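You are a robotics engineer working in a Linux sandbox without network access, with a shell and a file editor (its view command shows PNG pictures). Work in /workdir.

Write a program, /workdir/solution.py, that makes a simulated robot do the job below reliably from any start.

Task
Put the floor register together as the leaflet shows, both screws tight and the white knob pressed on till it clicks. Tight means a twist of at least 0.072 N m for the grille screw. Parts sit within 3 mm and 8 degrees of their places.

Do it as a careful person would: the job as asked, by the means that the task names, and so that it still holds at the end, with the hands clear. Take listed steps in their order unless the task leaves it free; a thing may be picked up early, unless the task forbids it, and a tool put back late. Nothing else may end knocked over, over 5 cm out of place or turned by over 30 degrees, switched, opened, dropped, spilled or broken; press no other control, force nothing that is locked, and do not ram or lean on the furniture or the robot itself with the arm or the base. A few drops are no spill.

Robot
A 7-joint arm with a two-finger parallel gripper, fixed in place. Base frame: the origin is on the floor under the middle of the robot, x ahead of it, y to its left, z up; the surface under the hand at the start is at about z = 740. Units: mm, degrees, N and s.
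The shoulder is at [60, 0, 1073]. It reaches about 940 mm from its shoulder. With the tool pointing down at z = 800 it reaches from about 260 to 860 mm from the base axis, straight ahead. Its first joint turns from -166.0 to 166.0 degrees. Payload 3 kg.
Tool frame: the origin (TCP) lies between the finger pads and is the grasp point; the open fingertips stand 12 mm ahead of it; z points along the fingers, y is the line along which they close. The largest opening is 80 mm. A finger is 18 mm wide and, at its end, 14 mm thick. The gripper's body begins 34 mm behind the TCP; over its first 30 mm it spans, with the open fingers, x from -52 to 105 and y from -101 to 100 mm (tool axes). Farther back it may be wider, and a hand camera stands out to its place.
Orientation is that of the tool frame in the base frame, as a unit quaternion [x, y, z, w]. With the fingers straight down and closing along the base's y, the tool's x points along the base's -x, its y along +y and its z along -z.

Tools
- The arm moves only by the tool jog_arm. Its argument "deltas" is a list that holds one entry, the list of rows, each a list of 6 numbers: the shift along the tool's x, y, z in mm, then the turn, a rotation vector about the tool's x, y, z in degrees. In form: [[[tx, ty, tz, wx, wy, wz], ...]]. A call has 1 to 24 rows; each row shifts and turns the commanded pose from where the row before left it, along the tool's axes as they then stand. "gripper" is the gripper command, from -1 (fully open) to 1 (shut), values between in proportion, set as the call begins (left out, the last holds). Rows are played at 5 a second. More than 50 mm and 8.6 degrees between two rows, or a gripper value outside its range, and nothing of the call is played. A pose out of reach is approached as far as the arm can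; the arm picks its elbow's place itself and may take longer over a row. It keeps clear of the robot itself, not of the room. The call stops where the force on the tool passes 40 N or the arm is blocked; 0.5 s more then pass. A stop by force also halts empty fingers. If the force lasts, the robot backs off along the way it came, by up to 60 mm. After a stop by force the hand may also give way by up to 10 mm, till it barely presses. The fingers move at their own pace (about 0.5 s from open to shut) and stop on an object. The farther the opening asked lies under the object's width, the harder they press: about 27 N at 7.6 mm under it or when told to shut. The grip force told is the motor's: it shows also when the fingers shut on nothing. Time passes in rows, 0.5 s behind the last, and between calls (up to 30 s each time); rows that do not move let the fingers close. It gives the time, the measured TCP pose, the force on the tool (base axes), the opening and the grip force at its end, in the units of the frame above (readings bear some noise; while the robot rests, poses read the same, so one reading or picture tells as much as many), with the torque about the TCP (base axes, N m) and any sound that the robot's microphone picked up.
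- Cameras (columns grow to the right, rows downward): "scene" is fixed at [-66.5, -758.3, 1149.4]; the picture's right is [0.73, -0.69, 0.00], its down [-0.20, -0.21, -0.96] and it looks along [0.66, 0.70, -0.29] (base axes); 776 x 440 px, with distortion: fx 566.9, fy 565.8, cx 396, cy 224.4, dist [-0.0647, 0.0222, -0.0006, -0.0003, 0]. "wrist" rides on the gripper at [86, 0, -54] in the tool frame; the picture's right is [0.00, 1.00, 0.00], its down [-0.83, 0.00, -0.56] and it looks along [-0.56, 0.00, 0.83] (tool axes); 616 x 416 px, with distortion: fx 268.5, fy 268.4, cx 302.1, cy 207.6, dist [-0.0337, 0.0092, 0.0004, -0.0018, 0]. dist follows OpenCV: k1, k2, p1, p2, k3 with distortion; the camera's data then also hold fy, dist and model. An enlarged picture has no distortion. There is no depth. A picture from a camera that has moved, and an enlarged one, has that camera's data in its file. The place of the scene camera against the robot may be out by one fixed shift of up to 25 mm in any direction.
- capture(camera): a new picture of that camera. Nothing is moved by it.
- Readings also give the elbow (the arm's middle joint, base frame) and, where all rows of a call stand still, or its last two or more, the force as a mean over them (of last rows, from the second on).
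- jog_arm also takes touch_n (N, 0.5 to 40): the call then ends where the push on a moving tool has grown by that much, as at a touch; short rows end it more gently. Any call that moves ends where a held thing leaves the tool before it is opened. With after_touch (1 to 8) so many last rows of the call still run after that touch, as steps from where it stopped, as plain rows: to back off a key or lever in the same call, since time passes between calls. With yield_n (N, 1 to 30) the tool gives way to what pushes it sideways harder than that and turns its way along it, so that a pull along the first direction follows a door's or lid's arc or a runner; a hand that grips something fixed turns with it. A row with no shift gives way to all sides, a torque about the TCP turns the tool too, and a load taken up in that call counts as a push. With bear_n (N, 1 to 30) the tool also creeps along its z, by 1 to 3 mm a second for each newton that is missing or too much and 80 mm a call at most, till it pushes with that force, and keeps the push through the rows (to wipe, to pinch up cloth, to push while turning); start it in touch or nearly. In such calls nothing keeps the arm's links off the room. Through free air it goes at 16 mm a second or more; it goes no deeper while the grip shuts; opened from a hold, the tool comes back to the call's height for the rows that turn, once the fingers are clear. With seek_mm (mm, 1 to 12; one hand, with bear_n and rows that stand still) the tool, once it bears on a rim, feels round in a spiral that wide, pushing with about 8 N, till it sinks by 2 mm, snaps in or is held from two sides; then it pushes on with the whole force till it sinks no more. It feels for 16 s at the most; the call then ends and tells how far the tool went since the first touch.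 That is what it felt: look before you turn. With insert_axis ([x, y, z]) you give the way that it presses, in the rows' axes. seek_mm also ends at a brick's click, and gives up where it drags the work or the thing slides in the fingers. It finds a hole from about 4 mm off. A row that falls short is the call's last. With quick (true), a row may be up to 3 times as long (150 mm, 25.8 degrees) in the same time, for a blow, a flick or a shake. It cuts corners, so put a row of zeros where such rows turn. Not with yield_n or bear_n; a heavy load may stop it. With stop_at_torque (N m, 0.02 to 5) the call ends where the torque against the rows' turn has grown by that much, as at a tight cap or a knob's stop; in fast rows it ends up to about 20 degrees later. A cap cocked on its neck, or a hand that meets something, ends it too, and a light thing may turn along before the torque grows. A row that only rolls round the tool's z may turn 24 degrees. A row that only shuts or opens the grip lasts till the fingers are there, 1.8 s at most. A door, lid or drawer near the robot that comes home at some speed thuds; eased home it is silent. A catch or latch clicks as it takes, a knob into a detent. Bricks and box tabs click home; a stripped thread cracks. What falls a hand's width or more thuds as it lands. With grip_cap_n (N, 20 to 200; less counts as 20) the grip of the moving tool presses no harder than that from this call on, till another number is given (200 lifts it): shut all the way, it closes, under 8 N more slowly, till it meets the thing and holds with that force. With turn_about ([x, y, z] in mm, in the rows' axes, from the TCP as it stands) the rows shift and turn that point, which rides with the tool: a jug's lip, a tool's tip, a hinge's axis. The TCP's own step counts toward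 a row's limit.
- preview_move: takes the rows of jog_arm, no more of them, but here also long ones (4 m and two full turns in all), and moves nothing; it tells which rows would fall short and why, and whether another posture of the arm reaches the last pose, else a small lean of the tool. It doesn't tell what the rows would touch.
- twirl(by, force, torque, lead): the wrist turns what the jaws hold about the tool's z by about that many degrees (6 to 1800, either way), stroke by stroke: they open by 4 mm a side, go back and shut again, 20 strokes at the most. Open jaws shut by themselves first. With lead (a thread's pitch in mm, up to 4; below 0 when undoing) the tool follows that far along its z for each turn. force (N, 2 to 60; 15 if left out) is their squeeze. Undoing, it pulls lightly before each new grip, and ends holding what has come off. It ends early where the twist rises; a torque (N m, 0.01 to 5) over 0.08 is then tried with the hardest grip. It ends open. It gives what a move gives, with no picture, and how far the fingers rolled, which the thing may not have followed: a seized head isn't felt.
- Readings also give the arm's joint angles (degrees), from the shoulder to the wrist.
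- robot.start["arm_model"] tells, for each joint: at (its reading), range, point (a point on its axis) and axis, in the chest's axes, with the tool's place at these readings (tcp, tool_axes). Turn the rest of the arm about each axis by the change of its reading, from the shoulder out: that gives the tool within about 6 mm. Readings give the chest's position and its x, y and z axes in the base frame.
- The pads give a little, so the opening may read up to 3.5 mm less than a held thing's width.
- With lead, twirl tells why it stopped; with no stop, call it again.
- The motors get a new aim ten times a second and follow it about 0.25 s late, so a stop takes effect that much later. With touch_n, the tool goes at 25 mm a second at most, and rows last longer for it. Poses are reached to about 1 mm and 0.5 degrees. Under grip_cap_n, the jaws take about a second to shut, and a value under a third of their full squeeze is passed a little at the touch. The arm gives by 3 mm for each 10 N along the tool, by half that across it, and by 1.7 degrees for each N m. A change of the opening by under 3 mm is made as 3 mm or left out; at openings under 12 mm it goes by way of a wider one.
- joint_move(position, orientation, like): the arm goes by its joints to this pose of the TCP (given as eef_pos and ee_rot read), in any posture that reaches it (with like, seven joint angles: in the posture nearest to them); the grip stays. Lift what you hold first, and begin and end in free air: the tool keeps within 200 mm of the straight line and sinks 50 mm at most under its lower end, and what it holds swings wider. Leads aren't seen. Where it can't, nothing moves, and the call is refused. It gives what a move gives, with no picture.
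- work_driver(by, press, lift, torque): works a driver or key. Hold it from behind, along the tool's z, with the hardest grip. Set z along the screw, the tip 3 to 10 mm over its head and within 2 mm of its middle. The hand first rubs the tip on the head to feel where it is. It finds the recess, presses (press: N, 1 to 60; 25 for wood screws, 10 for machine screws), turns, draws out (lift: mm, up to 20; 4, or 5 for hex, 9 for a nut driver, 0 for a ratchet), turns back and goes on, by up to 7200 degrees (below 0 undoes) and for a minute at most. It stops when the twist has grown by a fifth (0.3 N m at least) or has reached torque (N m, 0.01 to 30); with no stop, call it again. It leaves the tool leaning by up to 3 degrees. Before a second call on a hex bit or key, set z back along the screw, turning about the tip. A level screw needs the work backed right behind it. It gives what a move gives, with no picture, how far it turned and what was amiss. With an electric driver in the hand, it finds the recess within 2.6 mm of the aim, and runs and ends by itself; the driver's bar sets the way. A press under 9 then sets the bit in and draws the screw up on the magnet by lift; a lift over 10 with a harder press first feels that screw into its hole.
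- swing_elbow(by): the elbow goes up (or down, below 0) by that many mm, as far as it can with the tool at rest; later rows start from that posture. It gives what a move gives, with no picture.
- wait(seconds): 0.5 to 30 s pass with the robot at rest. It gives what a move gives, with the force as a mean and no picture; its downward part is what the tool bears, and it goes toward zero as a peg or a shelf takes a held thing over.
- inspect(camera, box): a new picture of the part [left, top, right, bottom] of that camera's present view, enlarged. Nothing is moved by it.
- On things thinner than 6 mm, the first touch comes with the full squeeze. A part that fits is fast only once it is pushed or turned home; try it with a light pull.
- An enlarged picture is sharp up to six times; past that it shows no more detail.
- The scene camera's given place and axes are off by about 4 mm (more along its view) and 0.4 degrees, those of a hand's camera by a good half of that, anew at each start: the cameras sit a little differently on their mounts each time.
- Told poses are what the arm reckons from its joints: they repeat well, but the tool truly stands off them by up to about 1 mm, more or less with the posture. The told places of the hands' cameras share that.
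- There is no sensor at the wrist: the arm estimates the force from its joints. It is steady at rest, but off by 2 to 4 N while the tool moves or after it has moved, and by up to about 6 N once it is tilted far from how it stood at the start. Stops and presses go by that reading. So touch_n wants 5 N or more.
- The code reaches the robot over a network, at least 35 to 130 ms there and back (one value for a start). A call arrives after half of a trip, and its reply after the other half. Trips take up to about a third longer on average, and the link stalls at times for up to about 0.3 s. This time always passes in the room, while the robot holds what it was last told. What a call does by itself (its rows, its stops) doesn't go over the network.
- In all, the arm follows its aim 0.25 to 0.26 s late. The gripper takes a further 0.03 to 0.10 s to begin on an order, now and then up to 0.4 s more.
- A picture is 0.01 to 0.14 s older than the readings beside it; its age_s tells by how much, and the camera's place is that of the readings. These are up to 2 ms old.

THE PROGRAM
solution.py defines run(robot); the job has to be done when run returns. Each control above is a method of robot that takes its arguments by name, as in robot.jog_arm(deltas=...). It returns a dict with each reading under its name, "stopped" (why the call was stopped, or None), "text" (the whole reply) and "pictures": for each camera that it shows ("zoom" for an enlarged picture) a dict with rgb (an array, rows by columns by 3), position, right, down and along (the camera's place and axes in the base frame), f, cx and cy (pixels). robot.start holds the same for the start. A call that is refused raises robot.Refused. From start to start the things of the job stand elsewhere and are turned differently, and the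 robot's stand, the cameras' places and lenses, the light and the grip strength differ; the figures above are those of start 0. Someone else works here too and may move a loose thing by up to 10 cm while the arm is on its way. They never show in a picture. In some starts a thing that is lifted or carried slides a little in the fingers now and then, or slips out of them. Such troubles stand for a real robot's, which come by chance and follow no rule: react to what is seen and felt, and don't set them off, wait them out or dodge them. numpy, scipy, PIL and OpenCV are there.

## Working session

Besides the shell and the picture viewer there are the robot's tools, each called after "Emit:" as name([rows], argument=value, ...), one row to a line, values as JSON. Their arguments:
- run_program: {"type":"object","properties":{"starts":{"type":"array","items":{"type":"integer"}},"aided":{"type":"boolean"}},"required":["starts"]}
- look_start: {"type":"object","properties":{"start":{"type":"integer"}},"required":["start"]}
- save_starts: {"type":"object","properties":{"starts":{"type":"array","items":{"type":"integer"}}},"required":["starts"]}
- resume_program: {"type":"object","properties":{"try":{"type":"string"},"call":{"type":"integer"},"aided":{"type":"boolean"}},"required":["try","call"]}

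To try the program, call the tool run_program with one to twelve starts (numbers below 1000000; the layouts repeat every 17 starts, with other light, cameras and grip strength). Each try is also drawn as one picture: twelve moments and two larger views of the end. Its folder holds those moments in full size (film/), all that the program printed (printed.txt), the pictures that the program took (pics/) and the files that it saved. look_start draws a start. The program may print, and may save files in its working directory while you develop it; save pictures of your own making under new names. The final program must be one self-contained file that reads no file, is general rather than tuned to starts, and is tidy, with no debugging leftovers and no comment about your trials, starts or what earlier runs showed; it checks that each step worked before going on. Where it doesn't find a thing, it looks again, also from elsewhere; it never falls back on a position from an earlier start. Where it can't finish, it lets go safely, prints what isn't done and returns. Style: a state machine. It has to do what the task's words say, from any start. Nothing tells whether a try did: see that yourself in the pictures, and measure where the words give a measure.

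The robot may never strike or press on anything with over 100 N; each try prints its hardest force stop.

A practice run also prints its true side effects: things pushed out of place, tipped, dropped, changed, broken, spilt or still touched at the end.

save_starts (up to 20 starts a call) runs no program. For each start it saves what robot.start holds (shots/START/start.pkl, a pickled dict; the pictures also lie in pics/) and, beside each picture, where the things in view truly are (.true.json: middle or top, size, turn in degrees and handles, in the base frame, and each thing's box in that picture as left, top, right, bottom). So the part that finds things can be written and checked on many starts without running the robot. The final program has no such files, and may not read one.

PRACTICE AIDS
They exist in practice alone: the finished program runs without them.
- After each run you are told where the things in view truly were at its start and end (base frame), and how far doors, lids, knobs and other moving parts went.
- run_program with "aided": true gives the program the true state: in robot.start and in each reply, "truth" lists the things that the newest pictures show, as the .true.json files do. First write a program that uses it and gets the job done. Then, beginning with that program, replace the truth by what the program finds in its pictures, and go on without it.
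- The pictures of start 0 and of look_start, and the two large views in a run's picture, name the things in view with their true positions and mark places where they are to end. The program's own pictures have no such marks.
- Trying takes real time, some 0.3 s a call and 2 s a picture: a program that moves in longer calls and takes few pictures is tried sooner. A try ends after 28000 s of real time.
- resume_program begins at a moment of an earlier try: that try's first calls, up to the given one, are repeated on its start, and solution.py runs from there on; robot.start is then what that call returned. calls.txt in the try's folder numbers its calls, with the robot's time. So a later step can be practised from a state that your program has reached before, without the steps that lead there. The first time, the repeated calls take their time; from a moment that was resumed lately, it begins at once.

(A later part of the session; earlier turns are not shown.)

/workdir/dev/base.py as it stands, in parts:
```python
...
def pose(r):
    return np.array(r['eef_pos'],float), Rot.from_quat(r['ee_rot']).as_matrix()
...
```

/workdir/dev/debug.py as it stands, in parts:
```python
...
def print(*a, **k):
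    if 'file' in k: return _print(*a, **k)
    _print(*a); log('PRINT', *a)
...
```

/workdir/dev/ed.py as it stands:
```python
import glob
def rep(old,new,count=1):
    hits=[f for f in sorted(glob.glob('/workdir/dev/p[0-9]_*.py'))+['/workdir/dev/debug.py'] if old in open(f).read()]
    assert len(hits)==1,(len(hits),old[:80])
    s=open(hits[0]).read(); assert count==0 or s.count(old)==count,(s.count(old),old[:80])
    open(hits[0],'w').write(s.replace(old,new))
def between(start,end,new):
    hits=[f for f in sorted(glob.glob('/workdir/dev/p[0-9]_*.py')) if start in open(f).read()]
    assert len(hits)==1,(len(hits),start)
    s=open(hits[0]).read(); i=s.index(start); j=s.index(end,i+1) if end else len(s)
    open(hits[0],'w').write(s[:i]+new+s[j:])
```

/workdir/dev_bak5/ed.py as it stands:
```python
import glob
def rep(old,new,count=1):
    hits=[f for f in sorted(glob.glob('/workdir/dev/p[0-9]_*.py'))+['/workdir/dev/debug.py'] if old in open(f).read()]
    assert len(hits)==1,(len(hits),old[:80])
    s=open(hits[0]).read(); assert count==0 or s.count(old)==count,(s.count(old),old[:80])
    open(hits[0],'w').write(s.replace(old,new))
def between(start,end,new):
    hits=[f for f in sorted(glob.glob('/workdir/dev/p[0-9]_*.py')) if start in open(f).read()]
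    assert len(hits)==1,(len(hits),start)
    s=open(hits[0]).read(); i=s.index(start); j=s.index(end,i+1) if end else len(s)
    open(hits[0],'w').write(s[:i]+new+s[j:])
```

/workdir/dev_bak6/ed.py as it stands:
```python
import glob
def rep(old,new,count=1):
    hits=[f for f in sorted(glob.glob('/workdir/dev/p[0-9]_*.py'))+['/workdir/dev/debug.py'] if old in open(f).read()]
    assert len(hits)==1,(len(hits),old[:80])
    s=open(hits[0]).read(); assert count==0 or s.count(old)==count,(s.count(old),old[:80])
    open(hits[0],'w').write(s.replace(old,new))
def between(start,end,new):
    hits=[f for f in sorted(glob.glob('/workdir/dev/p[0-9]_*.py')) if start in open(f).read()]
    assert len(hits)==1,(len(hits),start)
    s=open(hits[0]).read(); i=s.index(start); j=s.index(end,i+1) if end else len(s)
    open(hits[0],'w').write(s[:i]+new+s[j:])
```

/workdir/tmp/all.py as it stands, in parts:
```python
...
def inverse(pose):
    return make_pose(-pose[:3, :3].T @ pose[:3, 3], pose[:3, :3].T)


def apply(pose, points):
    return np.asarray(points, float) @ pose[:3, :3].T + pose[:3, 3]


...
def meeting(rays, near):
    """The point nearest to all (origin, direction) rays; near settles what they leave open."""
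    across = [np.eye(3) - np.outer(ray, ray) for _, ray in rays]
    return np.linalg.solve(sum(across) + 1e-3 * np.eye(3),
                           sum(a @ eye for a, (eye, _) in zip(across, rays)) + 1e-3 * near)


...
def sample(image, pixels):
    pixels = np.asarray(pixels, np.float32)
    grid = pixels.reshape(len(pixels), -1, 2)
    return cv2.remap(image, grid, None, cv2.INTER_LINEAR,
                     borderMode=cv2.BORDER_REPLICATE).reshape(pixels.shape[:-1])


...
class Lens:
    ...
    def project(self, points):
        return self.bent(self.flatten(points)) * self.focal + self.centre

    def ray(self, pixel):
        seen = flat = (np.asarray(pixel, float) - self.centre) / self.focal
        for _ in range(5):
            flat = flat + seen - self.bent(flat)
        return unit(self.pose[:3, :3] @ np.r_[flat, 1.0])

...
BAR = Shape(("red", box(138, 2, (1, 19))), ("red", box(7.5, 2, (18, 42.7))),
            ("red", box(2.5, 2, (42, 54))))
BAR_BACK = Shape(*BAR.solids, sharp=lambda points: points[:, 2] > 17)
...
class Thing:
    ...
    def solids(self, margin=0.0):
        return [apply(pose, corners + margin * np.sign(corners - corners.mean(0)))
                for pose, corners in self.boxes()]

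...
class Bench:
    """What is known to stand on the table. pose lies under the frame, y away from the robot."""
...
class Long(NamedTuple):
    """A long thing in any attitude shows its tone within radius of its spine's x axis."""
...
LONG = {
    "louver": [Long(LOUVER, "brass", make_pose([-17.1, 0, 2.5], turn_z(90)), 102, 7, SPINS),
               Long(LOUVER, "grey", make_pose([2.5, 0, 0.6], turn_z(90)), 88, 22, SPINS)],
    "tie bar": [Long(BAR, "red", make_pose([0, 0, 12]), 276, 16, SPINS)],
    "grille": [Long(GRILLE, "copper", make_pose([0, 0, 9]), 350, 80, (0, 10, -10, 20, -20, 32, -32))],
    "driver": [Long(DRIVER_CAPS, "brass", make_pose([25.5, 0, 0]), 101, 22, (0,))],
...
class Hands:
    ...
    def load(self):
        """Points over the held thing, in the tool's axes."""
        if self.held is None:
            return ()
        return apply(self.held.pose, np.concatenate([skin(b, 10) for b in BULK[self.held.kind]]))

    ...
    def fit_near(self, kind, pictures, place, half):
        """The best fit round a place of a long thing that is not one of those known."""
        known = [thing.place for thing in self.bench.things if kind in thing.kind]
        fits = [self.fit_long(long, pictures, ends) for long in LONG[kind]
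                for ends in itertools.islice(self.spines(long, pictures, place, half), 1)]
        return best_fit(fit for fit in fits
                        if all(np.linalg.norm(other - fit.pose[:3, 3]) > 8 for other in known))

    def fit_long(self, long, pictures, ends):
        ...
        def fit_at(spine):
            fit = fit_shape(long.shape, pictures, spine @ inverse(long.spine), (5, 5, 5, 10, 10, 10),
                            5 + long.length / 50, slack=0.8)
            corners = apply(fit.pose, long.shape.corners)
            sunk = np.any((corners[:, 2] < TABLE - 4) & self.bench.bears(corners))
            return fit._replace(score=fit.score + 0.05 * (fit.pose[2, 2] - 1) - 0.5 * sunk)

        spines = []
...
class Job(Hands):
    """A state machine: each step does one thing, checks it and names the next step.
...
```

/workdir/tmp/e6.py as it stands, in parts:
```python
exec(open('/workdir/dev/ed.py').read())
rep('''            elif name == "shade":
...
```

```bash
cd /workdir; cat dev/t.py; cat tmp/x.py; cat dev/xb.py
```

```text
"""offline harness"""
import pickle,glob,json,os,sys,time
import numpy as np
np.set_printoptions(precision=2,suppress=True,linewidth=170)
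open('/workdir/tmp/all.py','w').write(''.join(open(_f).read() for _f in sorted(glob.glob('/workdir/dev/p[0-9]_*.py')))); exec(compile(open('/workdir/tmp/all.py').read(),'/workdir/tmp/all.py','exec'))
def told_cam(c): return make_pose(c['position'],Rotation.from_matrix(np.stack([c['right'],c['down'],c['along']],1)).as_matrix())
def data(s):
    d=pickle.load(open(f'/workdir/runs/019_start{s}/data.pkl','rb'))
    for l in d['log']:
        l['shot']=dict(l['cam'],rgb=cv2.imdecode(l['jpg'],1)); l['hand']=make_pose(l['eef'],Rotation.from_quat(l['rot']).as_matrix())
    return d
def loadshot(f):
    c=json.load(open(f.replace('.png','.json'))); c['rgb']=cv2.imread(f)[:,:,::-1].copy(); return c
def draw(pic,rgb,shape,pose,im=None,col=(0,255,0),sc=1,hiders=()):
    if im is None: im=cv2.resize(rgb[:,:,::-1],None,fx=sc,fy=sc,interpolation=cv2.INTER_CUBIC)
    for tone,pts,px,n in shape.outline(pic,pose,list(hiders)):
        for p in (px+.5)*sc-.5: im[int(round(p[1])),int(round(p[0]))]=col
    return im
def sheet(ims,cols,f='/workdir/tmp/a.png',sc=1,flip=True):
    h=max(i.shape[0] for i in ims);w=max(i.shape[1] for i in ims)
    M=np.zeros(((len(ims)+cols-1)//cols*h,cols*w,3),np.uint8)
    for k,i in enumerate(ims): M[k//cols*h:k//cols*h+i.shape[0],k%cols*w:k%cols*w+i.shape[1]]=i[::-1,::-1] if flip else i
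    cv2.imwrite(f,M if sc==1 else cv2.resize(M,None,fx=sc,fy=sc,interpolation=cv2.INTER_AREA))
def fp(p): return np.r_[p[:3,3],yaw_of(p)]
def calibrate(shot,mount,width):
    tips=Shape(*[('dark',apply(inverse(mount),t)) for t in fingertips(width)],sharp=lambda p:(lambda q:(abs(q[:,1])<width/2+8)&(q[:,2]>-6))(apply(mount,p)))
    p=Picture(shot,np.eye(4)); f=fit_shape(tips,[p],np.eye(4),(3,3,4,0,0,.3),3,slack=.25)
    return mount@inverse(f.pose),f,p,tips
def prep(s):
    d=data(s); L=d['log']; M0=inverse(L[0]['hand'])@told_cam(L[0]['cam'])
    l=[l for l in L if l['tag']=='tile'][0]; M,f,_,_=calibrate(l['shot'],M0,l['width'])
    F=[t for t in d['truth'] if t['name']=='register frame'][0]; F0=flat_pose(*F['centre'][:2],F['yaw'])
    for l in L: l['pic']=Picture(l['shot'],l['hand']@M,hiders=[apply(l['hand'],c) for c in finger_solids(l['width'])])
    p=L[1]['pic']; g=apply(F0,np.stack(np.meshgrid(np.arange(-450,450,10.),np.arange(-250,100,10.),[0]),-1).reshape(-1,3)); px=p.project(g); px=px[p.shows(px)]
    tint=[float(np.median(sample(h,px))) for h in p.hues()]
    for l in L: l['pic'].tint=tint
    d['F']=F0; d['M']=M; d['tag']=lambda t:[l for l in L if l['tag']==t]; d['T']=lambda n:[t for t in d['truth'] if t['name']==n]
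    return d
NOM=make_pose([86,0,-54],np.array([[0,1,0],[-.8273,0,-.5618],[-.5618,0,.8273]]).T)
class Unkeep(pickle.Unpickler):
    def persistent_load(s, p): return vars(s).setdefault('things', {}).setdefault(p[0], Thing(p[1], np.array(p[2])))
def state(f):
    S=Unkeep(open(f,'rb')).load()
    if S['bench'] is None: return None
    job=Job.__new__(Job); vars(job).update(fitted={},heads={},stray=None,chance=np.random.default_rng(0)); vars(job).update(S['st']); job.bench=Bench(S['bench'][0])
    if S.get('new'): job.bench.things=S['bench'][1]
    else:
        vars(job).pop('empty_slots',None); job.bench.things=[Thing(*t) for t in S['bench'][1]]; job.held=S['held'] and Thing(*S['held'])
    job.arm=Arm.__new__(Arm); job.arm.aim=job.arm.pose=S['aim']; job.arm.shoulder=S['shoulder']; job.arm.width=30; job.arm.caution=1.0
    job.camera=Camera.__new__(Camera); vars(job.camera).update(S['cam']); return job
def pic(job,f,w):
    c=loadshot(f); hand=told_cam(c)@inverse(NOM); return Picture(c,hand@job.camera.mount,job.camera.tint,[apply(hand,q) for q in finger_solids(w)])
def show(job): print([(t.kind,*apply(inverse(job.bench.pose),t.place)[:2].round().astype(int).tolist(),round(wrap(yaw_of(t.pose)-yaw_of(job.bench.pose)))) for t in job.bench.things[2:]])
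_fit=fit_shape
def verbose():
    global fit_shape
    def fit_shape(shape,pictures,guess,*a,**k):
        f=_fit(shape,pictures,guess,*a,**k); print('  fit',next((k for k,v in globals().items() if v is shape),'?'),offset(guess,f.pose),round(f.score,2),f.count,fp(f.pose)); return f
def takes(run):
    run=glob.glob(f'/workdir/runs/{run:03d}_*')[0] if isinstance(run,int) else run
    T=pickle.load(open(run+'/takes.pkl','rb')); out=[]
    files=[f for f in sorted(glob.glob(run+'/pics/*.png'),key=lambda f:int(os.path.basename(f).split('_')[0])) if 'scene' not in f and not os.path.basename(f).startswith('000')]
    for t,f in zip(T,files[-len(T):]):
        c=loadshot(f); p=Picture(c,t['pose'],t['tint'],t['hiders']); p.rgb=c['rgb']; p.file=f
        for k in ('call','hand','width','mount','who','step'): setattr(p,k,t[k])
        out.append(p)
    return out
def truth(start):
    seen={}
    for f in glob.glob(f'/workdir/shots/{start%17}/pics/*.true.json'):
        j=json.load(open(f)); j=j if isinstance(j,list) else j.get('things',j)
        for t in j: seen[(t['name'],tuple(np.round(t.get('centre',t.get('top')))))]=t
    return list(seen.values())
def tone_im(p,name): return np.dstack([np.clip(p.tone(name)*160+60,0,255).astype(np.uint8)]*3)
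def measure(make,x0,cases,spread=FLAT,reach=3,rounds=4,slack=.4,prior=2.0,hiders=()):
    """cases: (pictures, pose). Alternates pose fits and a joint linear step on the dimensions."""
    x=np.array(x0,float); poses=[c[1] for c in cases]; free=np.flatnonzero(spread); n=len(x)
    for r in range(rounds):
        shape=make(*x); H=np.eye(n)/prior**2; g=(np.array(x0)-x)/prior**2; scores=[]
        for i,(pics,_) in enumerate(cases):
            f=_fit(shape,pics,poses[i],spread,reach,hiders,slack); poses[i]=pose=f.pose; scores.append(round(f.score,2)); J=[];R=[];W=[]
            for p in pics:
                sc=p.pixels_per_mm(apply(pose,shape.middle)); placed=shape.placed(pose)
                idx=[k for k,(t,_) in enumerate(shape.solids) if t]
                for tone,pts,px,nm in shape.outline(p,pose,list(hiders)):
                    k=min(idx,key=lambda k:np.abs(depth_in(p.hull(placed[k])[0],p.flatten(apply(pose,pts)))).mean())
                    gaps,falls=find_edges(p.tone(tone),px,nm,max(2,1.5*sc),1.5); fl=p.flatten(apply(pose,pts)); d0=depth_in(p.hull(placed[k])[0],fl)
                    cols=[(depth_in(p.hull(make(*(x+.05*np.eye(n)[j])).placed(pose)[k])[0],fl)-d0)*p.focal[0]/.05/sc for j in range(n)]
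                    cols+=[((p.project(apply(nudged(pose,.01*np.eye(6)[j]),pts))-px)*nm).sum(1)*100/sc for j in free]
                    J.append(np.stack(cols,1)); R.append(gaps/sc); W.append(np.clip(falls/.3-.2,0,1)/(1+(gaps/sc/.8)**2)**2)
            J,R,W=map(np.concatenate,(J,R,W)); A=(J.T*W)@J; b=J.T@(W*R); D=np.linalg.inv(A[n:,n:]+np.diag(np.array(spread,float)[free]**-2))
            H+=A[:n,:n]-A[:n,n:]@D@A[n:,:n]; g+=b[:n]-A[:n,n:]@D@b[n:]
        x+=np.linalg.solve(H,g); print(r,x,scores)
    return x,poses
def collected():
    out=[]
    for d in sorted(glob.glob('/workdir/runs/04[23]_start*')):
        s=int(d.split('start')[1])
        if s==124: continue
        job=state(sorted(glob.glob(d+'/state*.pkl'),key=lambda f:int(f.split('state')[1][:-4]))[-1]) if len(glob.glob(d+'/state*.pkl'))>1 else None
        out.append((s,d))
    return out
def lastjob(d): return state(sorted(glob.glob(d+'/state*.pkl'),key=lambda f:int(f.split('state')[1][:-4]))[-1])
ALL={}
def things(s):
    if not ALL:
        for k in range(17): ALL[k]=truth(k)
        for f in glob.glob('/workdir/runs/04[23]_start*/truth.pkl'): ALL[int(f.split('start')[1].split('/')[0])%17]+=pickle.load(open(f,'rb'))
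        for k in range(17):
            try: ALL[k]+=pickle.load(open(f'/workdir/runs/019_start{k}/data.pkl','rb'))['truth']
            except Exception: pass
            u=[]
            for t in ALL[k]:
                if 'centre' in t and not any(v['name']==t['name'] and np.linalg.norm(np.subtract(v['centre'],t['centre']))<15 for v in u): u.append(t)
            ALL[k]=u
    return ALL[s%17]
def before(d,call):
    n=max(k for k in (int(os.path.basename(f)[5:-4]) for f in glob.glob(d+'/state*.pkl')) if k<call)
    return n,state(f'{d}/state{n}.pkl')
def rundirs(*rs): return [d for r in rs for d in sorted(glob.glob(f'/workdir/runs/{r:03d}_start*'))]
def searches(run,kind):
    """(dir, call, job, last three pictures, logged result)"""
    import re
    for d in rundirs(run):
        T=None
        for l in open(d+'/log.txt'):
            if ' SEARCH '+kind in l:
                c=int(l[1:].split()[0]); T=T or takes(d); n,job=before(d,c)
                yield d[-3:],c,job,[p for p in T if n<p.call<=c],re.sub(r'array|\s+',' ',l.split('->')[1])[:110]
exec(open('/workdir/dev/t.py').read())
cases=[c for c in searches(52,'tie bar')]
seen=collections.Counter(); keep=[]
for c in cases:
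    seen[c[0]]+=1
    if seen[c[0]]<=(2 if c[0] in('186','190') else 4): keep.append(c)
pickle.dump([(s,c,j.bench.pose,[(t.kind,t.pose) for t in j.bench.things],P[-3:],r) for s,c,j,P,r in keep],open('/workdir/tmp/bars.pkl','wb'))
for s,c,job,P,r in keep:
    P=P[-3:]; mid=meeting([(p.eye,p.ray(p.size/2)) for p in P],job.bench.pose[:3,3]); B=inverse(job.bench.pose)
    out=[]
    for shape in (BAR,BAR_BACK):
        LONG['tie bar'][0]=LONG['tie bar'][0]._replace(shape=shape)
        f=job.fit_near('tie bar',P,mid,215)
        out.append(f'{f.score:.2f} {(B@f.pose)[:3,3].round(1)} z{(B@f.pose)[:3,2]}' if f.pose is not None else None)
    print(s,c,*out,sep=' | ')
INJECT = {'tie bar': (0.8, 1, 480), 'grille': (0.5, 1, 280), 'screw': (0.4, 1, 380), 'driver': (0.5, 1, 900), 'knob': (0.7, 1, 520)}; WILD = 0
```

```bash
cd /workdir; cat dev/p0_base.py dev/p1_vision.py; sed -n 400,416p dev/p4_job.py
```

```text
"""Assembles a floor register: louvers, tie bar, grille, two screws and the slide knob.

All lengths are mm and all angles degrees. Poses are 4x4 matrices; a part's pose has its origin
under the part's middle and x along the register's length.
"""
import collections
import contextlib
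import functools
import itertools
import math
from typing import NamedTuple

import cv2
import numpy as np
from scipy.spatial.transform import Rotation

TABLE = 740.0
UP = np.array([0.0, 0.0, 1.0])


class Trouble(Exception):
    """A step went wrong in a way that a fresh look may mend."""


class OutOfReach(Trouble):
    """The arm fell short of a pose."""


# ---------------------------------------------------------------- geometry

def unit(v):
    v = np.asarray(v, float)
    return v / np.maximum(np.linalg.norm(v, axis=-1, keepdims=True), 1e-9)


def wrap(angle, period=360.0):
    return (angle + period / 2) % period - period / 2


def turn(vector):
    """Rotation matrix of a rotation vector."""
    return cv2.Rodrigues(np.radians(np.asarray(vector, float)))[0]


def turn_vector(rot):
    return Rotation.from_matrix(rot).as_rotvec(degrees=True)


def turn_z(angle):
    return turn([0, 0, angle])


def turn_onto(a, b):
    """The shortest rotation that takes direction a to direction b."""
    a, b = unit(a), unit(b)
    axis = np.cross(a, b)
    if np.linalg.norm(axis) < 1e-8:
        axis = np.cross(a, [0.6, 0.8, 0.0])
    return turn(unit(axis) * angle_between(a, b))


def angle_between(a, b):
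    return math.degrees(math.acos(np.clip(unit(a) @ unit(b), -1, 1)))


def heading(v):
    return math.degrees(math.atan2(v[1], v[0]))


def make_pose(position, rot=None):
    pose = np.eye(4)
    pose[:3, 3] = position
    if rot is not None:
        pose[:3, :3] = rot
    return pose


def flat_pose(x, y, yaw, z=TABLE):
    return make_pose([x, y, z], turn_z(yaw))


def inverse(pose):
    return make_pose(-pose[:3, :3].T @ pose[:3, 3], pose[:3, :3].T)


def apply(pose, points):
    return np.asarray(points, float) @ pose[:3, :3].T + pose[:3, 3]


def shifted(pose, shift):
    return make_pose(pose[:3, 3] + shift, pose[:3, :3])


def raised(pose, height):
    return shifted(pose, height * UP)


def nudged(pose, step):
    """The pose after a shift and a turn, both in its own axes."""
    return pose @ make_pose(step[:3], turn(step[3:6]))


def offset(pose, other):
    """The step that nudges pose to other."""
    relative = inverse(pose) @ other
    return np.r_[relative[:3, 3], turn_vector(relative[:3, :3])]


def yaw_of(pose):
    return heading(pose[:3, 0])


def meeting(rays, near):
    """The point nearest to all (origin, direction) rays; near settles what they leave open."""
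    across = [np.eye(3) - np.outer(ray, ray) for _, ray in rays]
    return np.linalg.solve(sum(across) + 1e-3 * np.eye(3),
                           sum(a @ eye for a, (eye, _) in zip(across, rays)) + 1e-3 * near)


def hand_down(yaw, tilt=0.0, roll=0.0):
    """Fingers down, the camera looking toward yaw; tilt lifts the fingers that way."""
    return turn_z(yaw) @ turn([0, -tilt, 0]) @ turn([roll, 0, 0]) @ np.diag([-1.0, 1.0, -1.0])


def hand_yaw(pose):
    """The hand's yaw, unwrapped as the last joint reaches it."""
    middle = heading(pose[:3, 3]) + 45
    return middle + wrap(heading(pose[:3, 1]) - 90 - middle)


# ---------------------------------------------------------------- seeing

def box(x, y, z):
    """Corners of a box; each argument is a range, or a half width about zero."""
    spans = [s if isinstance(s, tuple) else (-s, s) for s in (x, y, z)]
    return np.array([[a, b, c] for a in spans[0] for b in spans[1] for c in spans[2]], float)


def drum(axis, profile, middle=(0, 0, 0), sides=24):
    """Corners of a round convex solid along an axis (0 to 2), from (place, radius) pairs."""
    angles = np.linspace(0, 2 * np.pi, sides, endpoint=False)
    rings = [np.stack([np.full(sides, float(at)), r * np.cos(angles), r * np.sin(angles)], 1)
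             for at, r in profile]
    return np.roll(np.concatenate(rings), axis, 1) + middle


def box_gaps(corners, points):
    """How far points lie from a box; below zero inside it."""
    beyond = np.abs(points - corners.mean(0)) - np.ptp(corners, axis=0) / 2
    return np.linalg.norm(np.maximum(beyond, 0), axis=-1) + np.minimum(beyond.max(-1), 0)


def sample(image, pixels):
    pixels = np.asarray(pixels, np.float32)
    grid = pixels.reshape(len(pixels), -1, 2)
    return cv2.remap(image, grid, None, cv2.INTER_LINEAR,
                     borderMode=cv2.BORDER_REPLICATE).reshape(pixels.shape[:-1])


def depth_in(polygon, pixels):
    """How far pixels lie inside a convex polygon; below zero outside."""
    sides = unit(np.roll(polygon, -1, 0) - polygon)
    away = pixels[:, None] - polygon
    return (sides[:, 0] * away[..., 1] - sides[:, 1] * away[..., 0]).min(1)


class Lens:
    """A camera at a pose whose axes are right, down and along."""

    def __init__(self, shot, pose):
        self.pose = pose
        self.focal = np.array([shot["f"], shot.get("fy", shot["f"])], float)
        self.centre = np.array([shot["cx"], shot["cy"]], float) - 0.5
        self.bend = np.array(shot.get("dist", np.zeros(5)), float)
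        self.size = np.array(shot["rgb"].shape[1::-1])

    @property
    def eye(self):
        return self.pose[:3, 3]

    def bent(self, flat):
        k1, k2, p1, p2, k3 = self.bend
        x, y = flat[..., 0], flat[..., 1]
        r2 = np.minimum(x * x + y * y, 4.0)
        swell = 1 + r2 * (k1 + r2 * (k2 + r2 * k3))
        return np.stack([x * swell + 2 * p1 * x * y + p2 * (r2 + 2 * x * x),
                         y * swell + 2 * p2 * x * y + p1 * (r2 + 2 * y * y)], -1)

    def flatten(self, points):
        local = apply(inverse(self.pose), points)
        return local[..., :2] / np.maximum(local[..., 2:], 1.0)

    def project(self, points):
        return self.bent(self.flatten(points)) * self.focal + self.centre

    def ray(self, pixel):
        seen = flat = (np.asarray(pixel, float) - self.centre) / self.focal
        for _ in range(5):
            flat = flat + seen - self.bent(flat)
        return unit(self.pose[:3, :3] @ np.r_[flat, 1.0])

    def on_level(self, pixel, z):
        ray = self.ray(pixel)
        return self.eye + ray * (z - self.eye[2]) / ray[2]

    def shows(self, pixels, margin=3):
        return np.all((pixels > margin) & (pixels < self.size - 1 - margin), -1)

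    def pixels_per_mm(self, point):
        return self.focal[0] / max(apply(inverse(self.pose), point)[2], 20.0)


class Picture(Lens):
    """A picture, with maps ("tones") in each of which one material is near 1 and wood near 0."""

    # Weights of the red-to-green and green-to-blue hues, and the lowest level.
    TONES = {"copper": (4.0, 0.0, -0.2), "red": (1.8, -1.3, -0.2), "brass": (-2.2, 2.0, -0.2),
             "pale": (-1.5, -4.5, -0.5), "sallow": (1.5, 4.5, -0.2)}

    def __init__(self, shot, pose, tint=(0.0, 0.0), hiders=()):
        super().__init__(shot, pose)
        self.logs = np.log(cv2.GaussianBlur(shot["rgb"].astype(np.float32), (0, 0), 0.7) + 6)
        self.tint = tint
        self.hiders = list(hiders)
        self.tones = {}

    def hues(self):
        return self.logs[..., 0] - self.logs[..., 1], self.logs[..., 1] - self.logs[..., 2]

    def tone(self, name):
        if name not in self.tones:
            if name in ("dark", "steel", "bright"):
                light = np.exp(self.logs).mean(2)
                level = (1 - light / np.percentile(light, 80)) * (-2.5 if name == "bright" else 1.2)
                level = np.clip(level, -0.4, 1.2)
            elif name == "black":
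                level = self.tone("dark") - np.clip(self.tone("dark"), 0, 1) * np.clip(
                    cv2.GaussianBlur(self.tone("copper"), (0, 0), 1), 0, 1)
            elif name == "grey":
                level = self.tone("pale") + 0.8 * np.clip(self.tone("dark"), 0, 0.6)
            elif name == "shade":
                level = -1.2 * self.logs.mean(2)
            elif name == "lit red":
                red, green = np.exp(self.logs[..., 0]), np.exp(self.logs[..., 1])
                level = 1.2 * np.log(np.clip(3 * (red - green), 0, red) + 10)
            elif name == "white":
                level = 2.2 * self.logs[..., 2]
            else:
                *weights, lowest = self.TONES[name]
                level = np.clip(sum(weight * (hue - base) for weight, hue, base
                                    in zip(weights, self.hues(), self.tint)), lowest, 1.2)
                if name == "pale":
                    level = np.minimum(level, np.maximum(2 * (0.75 - self.tone("dark")), -0.1))
            self.tones[name] = level.astype(np.float32)
        return self.tones[name]

    def speck(self, tone, point, reach, areas):
        """The middle pixel of the patch of a tone, of such an area, that is nearest the point."""
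        scale = self.pixels_per_mm(point)
        patches = cv2.GaussianBlur(self.tone(tone), (0, 0), 0.4 * scale) * self.free_mask([]) > 0.7
        _, _, stats, middles = cv2.connectedComponentsWithStats(patches.astype(np.uint8))
        found = [(np.linalg.norm(middle - self.project(point)) / scale, tuple(middle))
                 for middle, area in zip(middles[1:], stats[1:, cv2.CC_STAT_AREA] / scale ** 2)
                 if areas[0] < area < areas[1]]
        return np.array(min(found)[1]) if found and min(found)[0] < reach else None

    def hull(self, points):
        flat = self.flatten(points)
        order = cv2.convexHull(flat.astype(np.float32), returnPoints=False)[:, 0]
        return flat[order], order

    def hidden(self, points, solids, margin):
        """Which points fall within so many pixels of the solids' images."""
        flat = self.flatten(points)
        hidden = np.zeros(len(flat), bool)
        for solid in solids:
            hidden |= depth_in(self.hull(solid)[0], flat) > -margin / self.focal[0]
        return hidden

    def free_mask(self, hiders):
        mask = np.ones(self.size[::-1], np.float32)
        for solid in self.hiders + list(hiders):
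            ring = solid[self.hull(solid)[1]]
            corners = self.project(np.linspace(ring, np.roll(ring, -1, 0), 6, axis=1))
            cv2.fillPoly(mask, [np.clip(corners, -9000, 9000).reshape(-1, 2).astype(np.int32)], 0.0)
        return mask


class Shape:
    """A part as convex solids, each with its tone (None where a solid only hides others)."""

    def __init__(self, *solids, sharp=None):
        self.solids = solids
        self.sharp = sharp
        self.corners = np.concatenate([corners for _, corners in solids])
        self.middle = (self.corners.min(0) + self.corners.max(0)) / 2

    def placed(self, pose):
        return [apply(pose, corners) for _, corners in self.solids]

    def outline(self, picture, pose, hiders):
        """Per tone: points of the visible outline (part's axes), their pixels and normals."""
        placed = self.placed(pose)
        for index, (tone, corners) in enumerate(self.solids):
            if tone is None:
                continue
            ring = corners[picture.hull(placed[index])[1]]
            ring = np.r_[ring, ring[:1]]
            lengths = np.linalg.norm(np.diff(picture.flatten(apply(pose, ring)), axis=0), axis=1)
            run = np.r_[0, np.cumsum(np.minimum(lengths * picture.focal[0], 1500))]
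            marks = np.arange(1.0, run[-1] - 0.3, max(3.0, run[-1] / 400))
            if len(marks) < 4:
                continue
            points, ahead = (np.stack([np.interp(at, run, ring[:, k]) for k in range(3)], 1)
                             for at in (marks, marks + 0.2))
            world = apply(pose, points)
            pixels = picture.project(world)
            along = unit(picture.project(apply(pose, ahead)) - pixels)
            keep = picture.shows(pixels) & ~picture.hidden(world, picture.hiders + hiders, 3)
            keep &= ~picture.hidden(world, placed[:index] + placed[index + 1:], 1)
            if self.sharp:
                keep &= self.sharp(points)
            if keep.any():
                yield tone, points[keep], pixels[keep], along[keep, ::-1] * [1, -1]


def find_edges(tone, pixels, normals, reach, blur):
    """Along each normal: where the tone falls most, and by how much."""
    pitch = max(0.5, blur / 2)
    span = int(math.ceil(reach / pitch))
    steps = np.arange(-span - 4, span + 5) * pitch
    levels = sample(tone, pixels[:, None] + steps[:, None] * normals[:, None])
    falls = (levels[:, 1:-5] + levels[:, 2:-4] - levels[:, 4:-2] - levels[:, 5:-1]) / 2
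    steps = steps[3:-3]
    best = 1 + np.argmax((falls * (1 - 0.4 * (steps / steps[-1]) ** 2))[:, 1:-1], 1)
    before, peak, after = (falls[np.arange(len(falls)), best + k] for k in (-1, 0, 1))
    nudge = np.clip((after - before) / np.maximum(2 * (2 * peak - before - after), 1e-6), -1, 1)
    return steps[best] + nudge * pitch, peak


class Fit(NamedTuple):
    pose: np.ndarray
    score: float
    count: int


def fit_shape(shape, pictures, guess, spread, reach, hiders=(), slack=0.4):
    """Moves a shape until its outline lies on the pictures' edges.

    spread tells how far each of the six coordinates may be off the guess (0: not at all), reach
    how far the edges are sought. The score is the share of the outline that meets an edge.
    """
    spread = np.array(spread, float)
    free = np.flatnonzero(spread)
    step = np.zeros(6)
    met = np.zeros(0)
    for share in (1, 1, 0.6, 0.4, 0.25, 0.15, 0, 0):
        pose = nudged(guess, step)
        probes = [nudged(guess, step + 0.01 * np.eye(6)[k]) for k in free]
        rows = []
        for picture in pictures:
            scale = picture.pixels_per_mm(apply(pose, shape.middle))
            close = max(1.0, slack * scale)
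            near = max(2 * close, share * reach * scale)
            for tone, points, pixels, normals in shape.outline(picture, pose, list(hiders)):
                gaps, falls = find_edges(picture.tone(tone), pixels, normals, near,
                                         max(near / 6, min(close, 2.0)))
                slopes = [((picture.project(apply(probe, points)) - pixels) * normals).sum(1) * 100
                          for probe in probes]
                rows.append(np.column_stack([gaps / close, falls, np.full(len(gaps), near / close)]
                                            + [slope / close for slope in slopes]))
        if not rows:
            return Fit(guess, 0.0, 0)
        rows = np.concatenate(rows)
        gaps, falls, near, slopes = rows[:, 0], rows[:, 1], rows[:, 2], rows[:, 3:]
        trust = np.clip(falls / 0.3 - 0.2, 0, 1) * 200 / max(len(gaps), 50)
        change = np.zeros(len(free))
        for width in (0.6, 0.4, 0.25, 0.25):
            weights = trust / (1 + ((gaps - slopes @ change) / (near * width)) ** 2) ** 2
            stiff = spread[free] ** -2
            change = np.linalg.solve((slopes.T * weights) @ slopes + np.diag(stiff),
                                     slopes.T @ (weights * gaps) - stiff * step[free])
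        step[free] += change
        met = (np.abs(gaps - slopes @ change) < 1) & (falls > 0.12)
    return Fit(nudged(guess, step), float(met.mean()), len(met))


def best_fit(fits):
    return max(fits, key=lambda fit: fit.score, default=Fit(None, 0.0, 0))


def carve(pictures, tone, points, widest, hiders):
    """Those of the points that have the tone in every picture, in a patch no wider than widest."""
    middle = points.mean(0)
    for picture in pictures:
        level = picture.tone(tone)
        size = int(widest * picture.pixels_per_mm(middle))
        level = level - np.maximum(cv2.morphologyEx(level, cv2.MORPH_OPEN, np.ones((size, size))), 0)
        toned = cv2.dilate(level, np.ones((3, 3))) * picture.free_mask(hiders) > 0.55
        pixels = picture.project(points)
        shown = picture.shows(pixels)
        columns, rows = np.rint(pixels[shown]).astype(int).T
        points = points[shown][toned[rows, columns]]
    return points


def line_through(points, radius, length, chance):
    """The ends of the stretch of line that most points lie near, and which points these are."""
    first, second = points[chance.integers(len(points), size=(2, 400))][:, :, None]
    away, along = points - (first + second) / 2, unit(second - first + 0.1)
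    near = (np.linalg.norm(np.cross(away, along), axis=-1) < radius) & (
        np.abs((away * along).sum(-1)) < 0.6 * length)
    near = near[near.sum(1).argmax()]
    middle = points[near].mean(0)
    along = np.linalg.svd(points[near] - middle, full_matrices=False)[2][0]
    return middle + np.outer(np.percentile((points[near] - middle) @ along, (1, 99)), along), near


def outline_contrast(shape, pictures, spots, rot):
    """For each spot: how much darker a shape of flat polygons is just inside than just outside."""
    pairs = []
    for _, corners in shape.solids:
        edge = np.concatenate(np.linspace(corners, np.roll(corners, -1, 0), 4)[:-1])
        inward = 8 * unit(corners.mean(0) - edge)
        pairs.append(np.stack([edge + inward, edge - inward], 1))
    points = spots[:, None, None] + np.concatenate(pairs) @ rot.T
    total, count = 0.0, 20.0
    for picture in pictures:
        pixels = picture.project(points)
        seen = np.all((sample(picture.free_mask([]), pixels) > 0.99) & picture.shows(pixels), -1)
        shades = sample(cv2.GaussianBlur(picture.tone("shade"), (0, 0), 1.5), pixels)
        total = total + (np.clip(shades[..., 0] - shades[..., 1], -0.4, 0.4) * seen).sum(1)
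        count = count + seen.sum(1)
    return total / count


class Plan:
    """Pictures laid flat on a level rectangle: area is a pose, half its half sizes."""

    def __init__(self, pictures, area, half, pitch, hiders=()):
        self.pictures, self.area, self.pitch = pictures, area, pitch
        axes = [np.arange(-h, h + pitch / 2, pitch) for h in half]
        self.grid = apply(area, np.stack(np.meshgrid(*axes, [0.0]), -1)[:, :, 0])
        self.pixels = [picture.project(self.grid) for picture in pictures]
        self.weights = np.array([
            (sample(picture.free_mask(hiders), pixels) > 0.99) * picture.shows(pixels, 1)
            * unit(picture.eye - self.grid)[..., 2] ** 4 * picture.pixels_per_mm(area[:3, 3])
            for picture, pixels in zip(pictures, self.pixels)])
        self.seen = self.weights.max(0) > 0

    def lay(self, images):
        layers = np.array([sample(image, pixels) for image, pixels in zip(images, self.pixels)])
        return np.take_along_axis(layers, self.weights.argmax(0)[None], 0)[0] * self.seen

    def stencil(self, solids, yaw, band):
        """A kernel: the mean inside the solids less that in a band round them."""
        flats = [(corners @ turn_z(yaw).T)[:, :2] / self.pitch for corners in solids]
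        half = (np.abs(np.concatenate(flats)).max(0) + band / self.pitch).astype(int) + 2
        inside = np.zeros(2 * half[::-1] + 1, np.uint8)
        for flat in flats:
            cv2.fillConvexPoly(inside, cv2.convexHull(((flat + half) * 8).astype(np.int32)), 1, shift=3)
        gap = cv2.distanceTransform(1 - inside, cv2.DIST_L2, 3) * self.pitch
        around = (gap > self.pitch) & (gap <= self.pitch + band)
        return (inside / inside.sum() - around / around.sum()).astype(np.float32)

    def search(self, shape, yaws, band, apart, most, least):
        """The best matches of a shape lying flat, as (pose of the level, score)."""
        names = sorted({tone for tone, _ in shape.solids if tone})
        tones = {name: np.clip(self.lay([p.tone(name) for p in self.pictures]), -0.3, 1)
                 for name in names}
        best = np.full(self.seen.shape, -1.0, np.float32)
        best_yaw = np.zeros(self.seen.shape)
        for yaw in yaws:
            score = np.min([
                cv2.filter2D(tones[name], -1, borderType=cv2.BORDER_CONSTANT, kernel=self.stencil(
                    [corners for tone, corners in shape.solids if tone == name], yaw, band))
                for name in names], 0)
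            best_yaw[score > best] = yaw
            best = np.maximum(best, score)
        matches = []
        while len(matches) < most and best.max() > least:
            row, column = np.unravel_index(best.argmax(), best.shape)
            pose = flat_pose(*self.grid[row, column, :2], yaw_of(self.area) + best_yaw[row, column])
            matches.append((pose, float(best[row, column])))
            cv2.ellipse(best, (int(column), int(row)), (np.ones(2) * apart / self.pitch).astype(int),
                        best_yaw[row, column], 0, 360, -1.0, -1)
        return matches
        for pose, corners in self.lookalikes(5):
            points = points[box_gaps(corners, apply(inverse(pose), points)) > 0]
        points = points[::len(points) // 3000 + 1]
        for _ in range(3):
            if len(points) > 20:
                ends, near = line_through(points, long.radius, long.length, self.chance)
                points = points[~near]
                if np.linalg.norm(ends[1] - ends[0]) > 0.25 * long.length:
                    yield ends

    def search_long(self, kind, spot):
        marks, visited = LONG[kind], []
        span, close = max(190, 0.75 * marks[0].length), 0.6 * marks[0].length + 50
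        wide = self.three_views(spot + 20 * UP, span)
        middles = [ends.mean(0) for long in marks for ends in self.spines(long, wide, spot, span)]
        for middle in sorted(middles, key=lambda middle: np.linalg.norm(middle - spot) // 60):
            if all(np.linalg.norm(middle - other) > 25 for other in visited):
```

```bash
cd /workdir; cp -r dev dev_bak7; cat > tmp/x.py <<'EOF'
exec(open('/workdir/dev/t.py').read())
K=pickle.load(open('/workdir/tmp/bars.pkl','rb'))
def filling(shape,pose,pictures):
    out=[]
    for tone,corners in shape.solids:
        core=(corners.mean(0)+np.linspace(0.1,0.7,4)[:,None,None]*(corners-corners.mean(0))).reshape(-1,3)
        out.append(np.mean([np.clip(sample(p.tone(tone),p.project(apply(pose,core)))/0.7,0,1).mean() for p in pictures]))
    return np.array(out)
for s,c,bp,th,P,r in K:
    job=Job.__new__(Job); job.chance=np.random.default_rng(0); job.bench=Bench(bp); job.bench.things=[Thing(*t) for t in th]
    mid=meeting([(p.eye,p.ray(p.size/2)) for p in P],bp[:3,3]); B=inverse(bp)
    print(s,c)
    for shape in (BAR,BAR_BACK):
        LONG['tie bar'][0]=LONG['tie bar'][0]._replace(shape=shape)
        f=job.fit_near('tie bar',P,mid,215)
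        if f.pose is not None: print('   ',f'{f.score:.2f} {(B@f.pose)[:3,3].round(1)} z{(B@f.pose)[:3,2]}',filling(BAR,f.pose,P))
EOF
time python3 tmp/x.py
```

```text
186 276
    0.66 [ 1.8  5.7 22.1] z[ 0.01 -0.32  0.95] [0.92 0.61 0.27]
    0.72 [-0.6  2.2 16.7] z[-0.   -0.03  1.  ] [0.87 0.98 1.  ]
186 305
    0.65 [-2.9  5.7 22.1] z[-0.   -0.33  0.94] [0.91 0.64 0.39]
    0.72 [-4.5 15.2 27.5] z[ 0.01 -0.85  0.52] [0.46 0.13 0.07]
187 241
    0.94 [242.5  84.5  -0.8] z[ 0.01 -0.    1.  ] [0.99 1.   1.  ]
    0.98 [242.6  84.4  -1.1] z[ 0.01 -0.    1.  ] [0.99 1.   1.  ]
189 277
    0.76 [80.5  8.5 42.3] z[-0.2  -0.06  0.98] [0.95 0.95 0.86]
    0.88 [81.3  7.2 42.9] z[-0.2  -0.    0.98] [0.93 0.99 1.  ]
189 312
    0.80 [-221.    98.7    1.4] z[ 0.02 -0.    1.  ] [0.96 0.98 0.99]
    0.95 [-221.    98.7    1.2] z[ 0.02 -0.    1.  ] [0.96 0.98 0.99]
190 241
    0.76 [201.3 103.2   2.1] z[ 0.99 -0.17 -0.01] [0.99 1.   0.99]
    0.92 [201.4 103.4   2.2] z[ 0.99 -0.17 -0.02] [0.99 1.   0.99]
190 268
    0.74 [201.3 103.5   2.3] z[ 0.99 -0.17 -0.03] [1. 1. 1.]
    0.92 [201.3 103.4   1.9] z[ 0.99 -0.17 -0.01] [1.   1.   0.99]
193 263
    0.65 [23.7  1.9 40.9] z[-0.12 -0.05  0.99] [0.97 0.9  0.88]
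    0.72 [24.3  9.4 41.1] z[-0.1  -0.46  0.88] [0.77 0.67 0.43]
193 298
    0.69 [-222.4   53.7   -0.2] z[-1.   -0.    0.08] [1.   1.   0.96]
    0.91 [-222.7   53.6   -0.7] z[-1.    0.    0.09] [1.   1.   0.95]
193 332
    0.73 [-351.7   32.4    1.5] z[0.72 0.7  0.06] [1.   1.   0.94]
    0.92 [-352.    32.8    3. ] z[ 0.72  0.7  -0.05] [1.   1.   0.98]
193 366
    0.75 [-329.1   56.4    0.7] z[-0.    0.91  0.41] [1.   0.92 0.32]
    0.87 [-330.    55.9    7.2] z[-0.01  0.99 -0.14] [0.99 1.   1.  ]
194 303
    0.72 [325.8  54.3   5.8] z[-0.01 -0.35  0.94] [0.94 0.65 0.6 ]
    0.96 [326.6  49.    3. ] z[-0.01 -0.02  1.  ] [0.9  0.98 1.  ]
194 331
    0.86 [326.   49.9   1.7] z[-0.   -0.03  1.  ] [0.91 0.98 1.  ]
    0.97 [325.8  49.    3. ] z[-0.   -0.01  1.  ] [0.89 0.98 1.  ]
195 226
    0.71 [190.1  22.2  38.6] z[ 0.28 -0.06  0.96] [0.95 0.9  0.9 ]
    0.85 [190.8  29.8  38.7] z[ 0.19 -0.46  0.87] [0.81 0.64 0.48]
195 259
    0.95 [ 328.5 -124.8   -0.3] z[-0.    0.01  1.  ] [1.   1.   0.98]
    0.98 [ 328.9 -124.6   -0.4] z[-0.  0.  1.] [1.   1.   0.99]
196 227
    0.81 [344.4 133.7   5.8] z[ 0.01 -0.02  1.  ] [0.92 0.97 0.97]
    0.95 [344.3 133.7   5.4] z[ 0.01 -0.01  1.  ] [0.92 0.98 0.98]
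real	2m39.648s
user	2m42.515s
sys	0m0.560s
```

```bash
cd /workdir; cat > tmp/e.py <<'EOF'
exec(open('/workdir/dev/ed.py').read())
rep('''def carve(pictures''','''def filling(solid, pose, pictures):
    """How much of a solid's inside shows its tone: 1 for all of it."""
    tone, corners = solid
    core = apply(pose, corners.mean(0) + np.concatenate(
        [share * (corners - corners.mean(0)) for share in (0.1, 0.3, 0.5, 0.7)]))
    return np.mean([np.clip(sample(picture.tone(tone), picture.project(core)) / 0.7, 0, 1)
                    for picture in pictures])


def carve(pictures''')
rep('''[Long(BAR, "red",''','''[Long(BAR_BACK, "red",''')
rep('''            return fit._replace(score=fit.score + 0.05 * (fit.pose[2, 2] - 1) - 0.5 * sunk)
''','''            stemless = 1 - filling(BAR.solids[-1], fit.pose, pictures) if long.shape is BAR_BACK else 0
            return fit._replace(score=fit.score + 0.05 * (fit.pose[2, 2] - 1) - 0.5 * sunk - 0.4 * stemless)
''')
EOF
python3 tmp/e.py; cat > tmp/x.py <<'EOF'
exec(open('/workdir/dev/t.py').read())
K=pickle.load(open('/workdir/tmp/bars.pkl','rb'))
for s,c,bp,th,P,r in K:
    job=Job.__new__(Job); job.chance=np.random.default_rng(0); job.bench=Bench(bp); job.bench.things=[Thing(*t) for t in th]
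    mid=meeting([(p.eye,p.ray(p.size/2)) for p in P],bp[:3,3]); B=inverse(bp)
    f=job.fit_near('tie bar',P,mid,215)
    if f.pose is not None: print(s,c,f'{f.score:.2f} {(B@f.pose)[:3,3].round(1)} z{(B@f.pose)[:3,2]}',[round(filling(q,f.pose,P),2) for q in BAR.solids])
EOF
time python3 tmp/x.py
```

```text
186 276 0.72 [-0.6  2.2 16.8] z[-0.   -0.03  1.  ] [np.float32(0.87), np.float32(0.98), np.float32(1.0)]
186 305 0.72 [-0.8  2.3 16.2] z[ 0.   -0.03  1.  ] [np.float32(0.87), np.float32(0.98), np.float32(1.0)]
187 241 0.98 [242.5  84.2  -1.1] z[ 0.01 -0.    1.  ] [np.float32(0.99), np.float32(1.0), np.float32(1.0)]
189 277 0.88 [81.3  7.2 42.9] z[-0.2  -0.    0.98] [np.float32(0.93), np.float32(0.99), np.float32(1.0)]
189 312 0.95 [-221.    98.7    1.2] z[ 0.02 -0.    1.  ] [np.float32(0.96), np.float32(0.98), np.float32(0.99)]
190 241 0.91 [201.4 103.4   2.2] z[ 0.99 -0.17 -0.03] [np.float32(0.99), np.float32(1.0), np.float32(0.99)]
190 268 0.92 [201.3 103.5   1.9] z[ 0.99 -0.17 -0.02] [np.float32(1.0), np.float32(1.0), np.float32(0.99)]
193 263 0.65 [23.5  1.3 41. ] z[-0.13  0.02  0.99] [np.float32(0.96), np.float32(0.99), np.float32(0.98)]
193 298 0.88 [-222.7   53.6   -0.7] z[-1.    0.    0.09] [np.float32(1.0), np.float32(1.0), np.float32(0.95)]
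193 332 0.91 [-352.    32.8    3. ] z[ 0.72  0.7  -0.05] [np.float32(1.0), np.float32(1.0), np.float32(0.98)]
193 366 0.87 [-330.    55.9    7.2] z[-0.01  0.99 -0.15] [np.float32(0.99), np.float32(1.0), np.float32(1.0)]
194 303 0.96 [326.7  49.    3. ] z[-0.01 -0.02  1.  ] [np.float32(0.9), np.float32(0.98), np.float32(1.0)]
194 331 0.97 [325.8  49.    3. ] z[-0.   -0.01  1.  ] [np.float32(0.89), np.float32(0.98), np.float32(1.0)]
195 226 0.74 [190.2  21.5  38.4] z[ 0.28 -0.02  0.96] [np.float32(0.93), np.float32(0.94), np.float32(0.99)]
195 259 0.98 [ 328.9 -124.4   -0.4] z[-0.   -0.01  1.  ] [np.float32(1.0), np.float32(1.0), np.float32(1.0)]
196 227 0.95 [344.3 133.7   5.4] z[ 0.01 -0.01  1.  ] [np.float32(0.92), np.float32(0.98), np.float32(0.98)]
real	1m22.480s
user	1m23.987s
sys	0m0.312s
```

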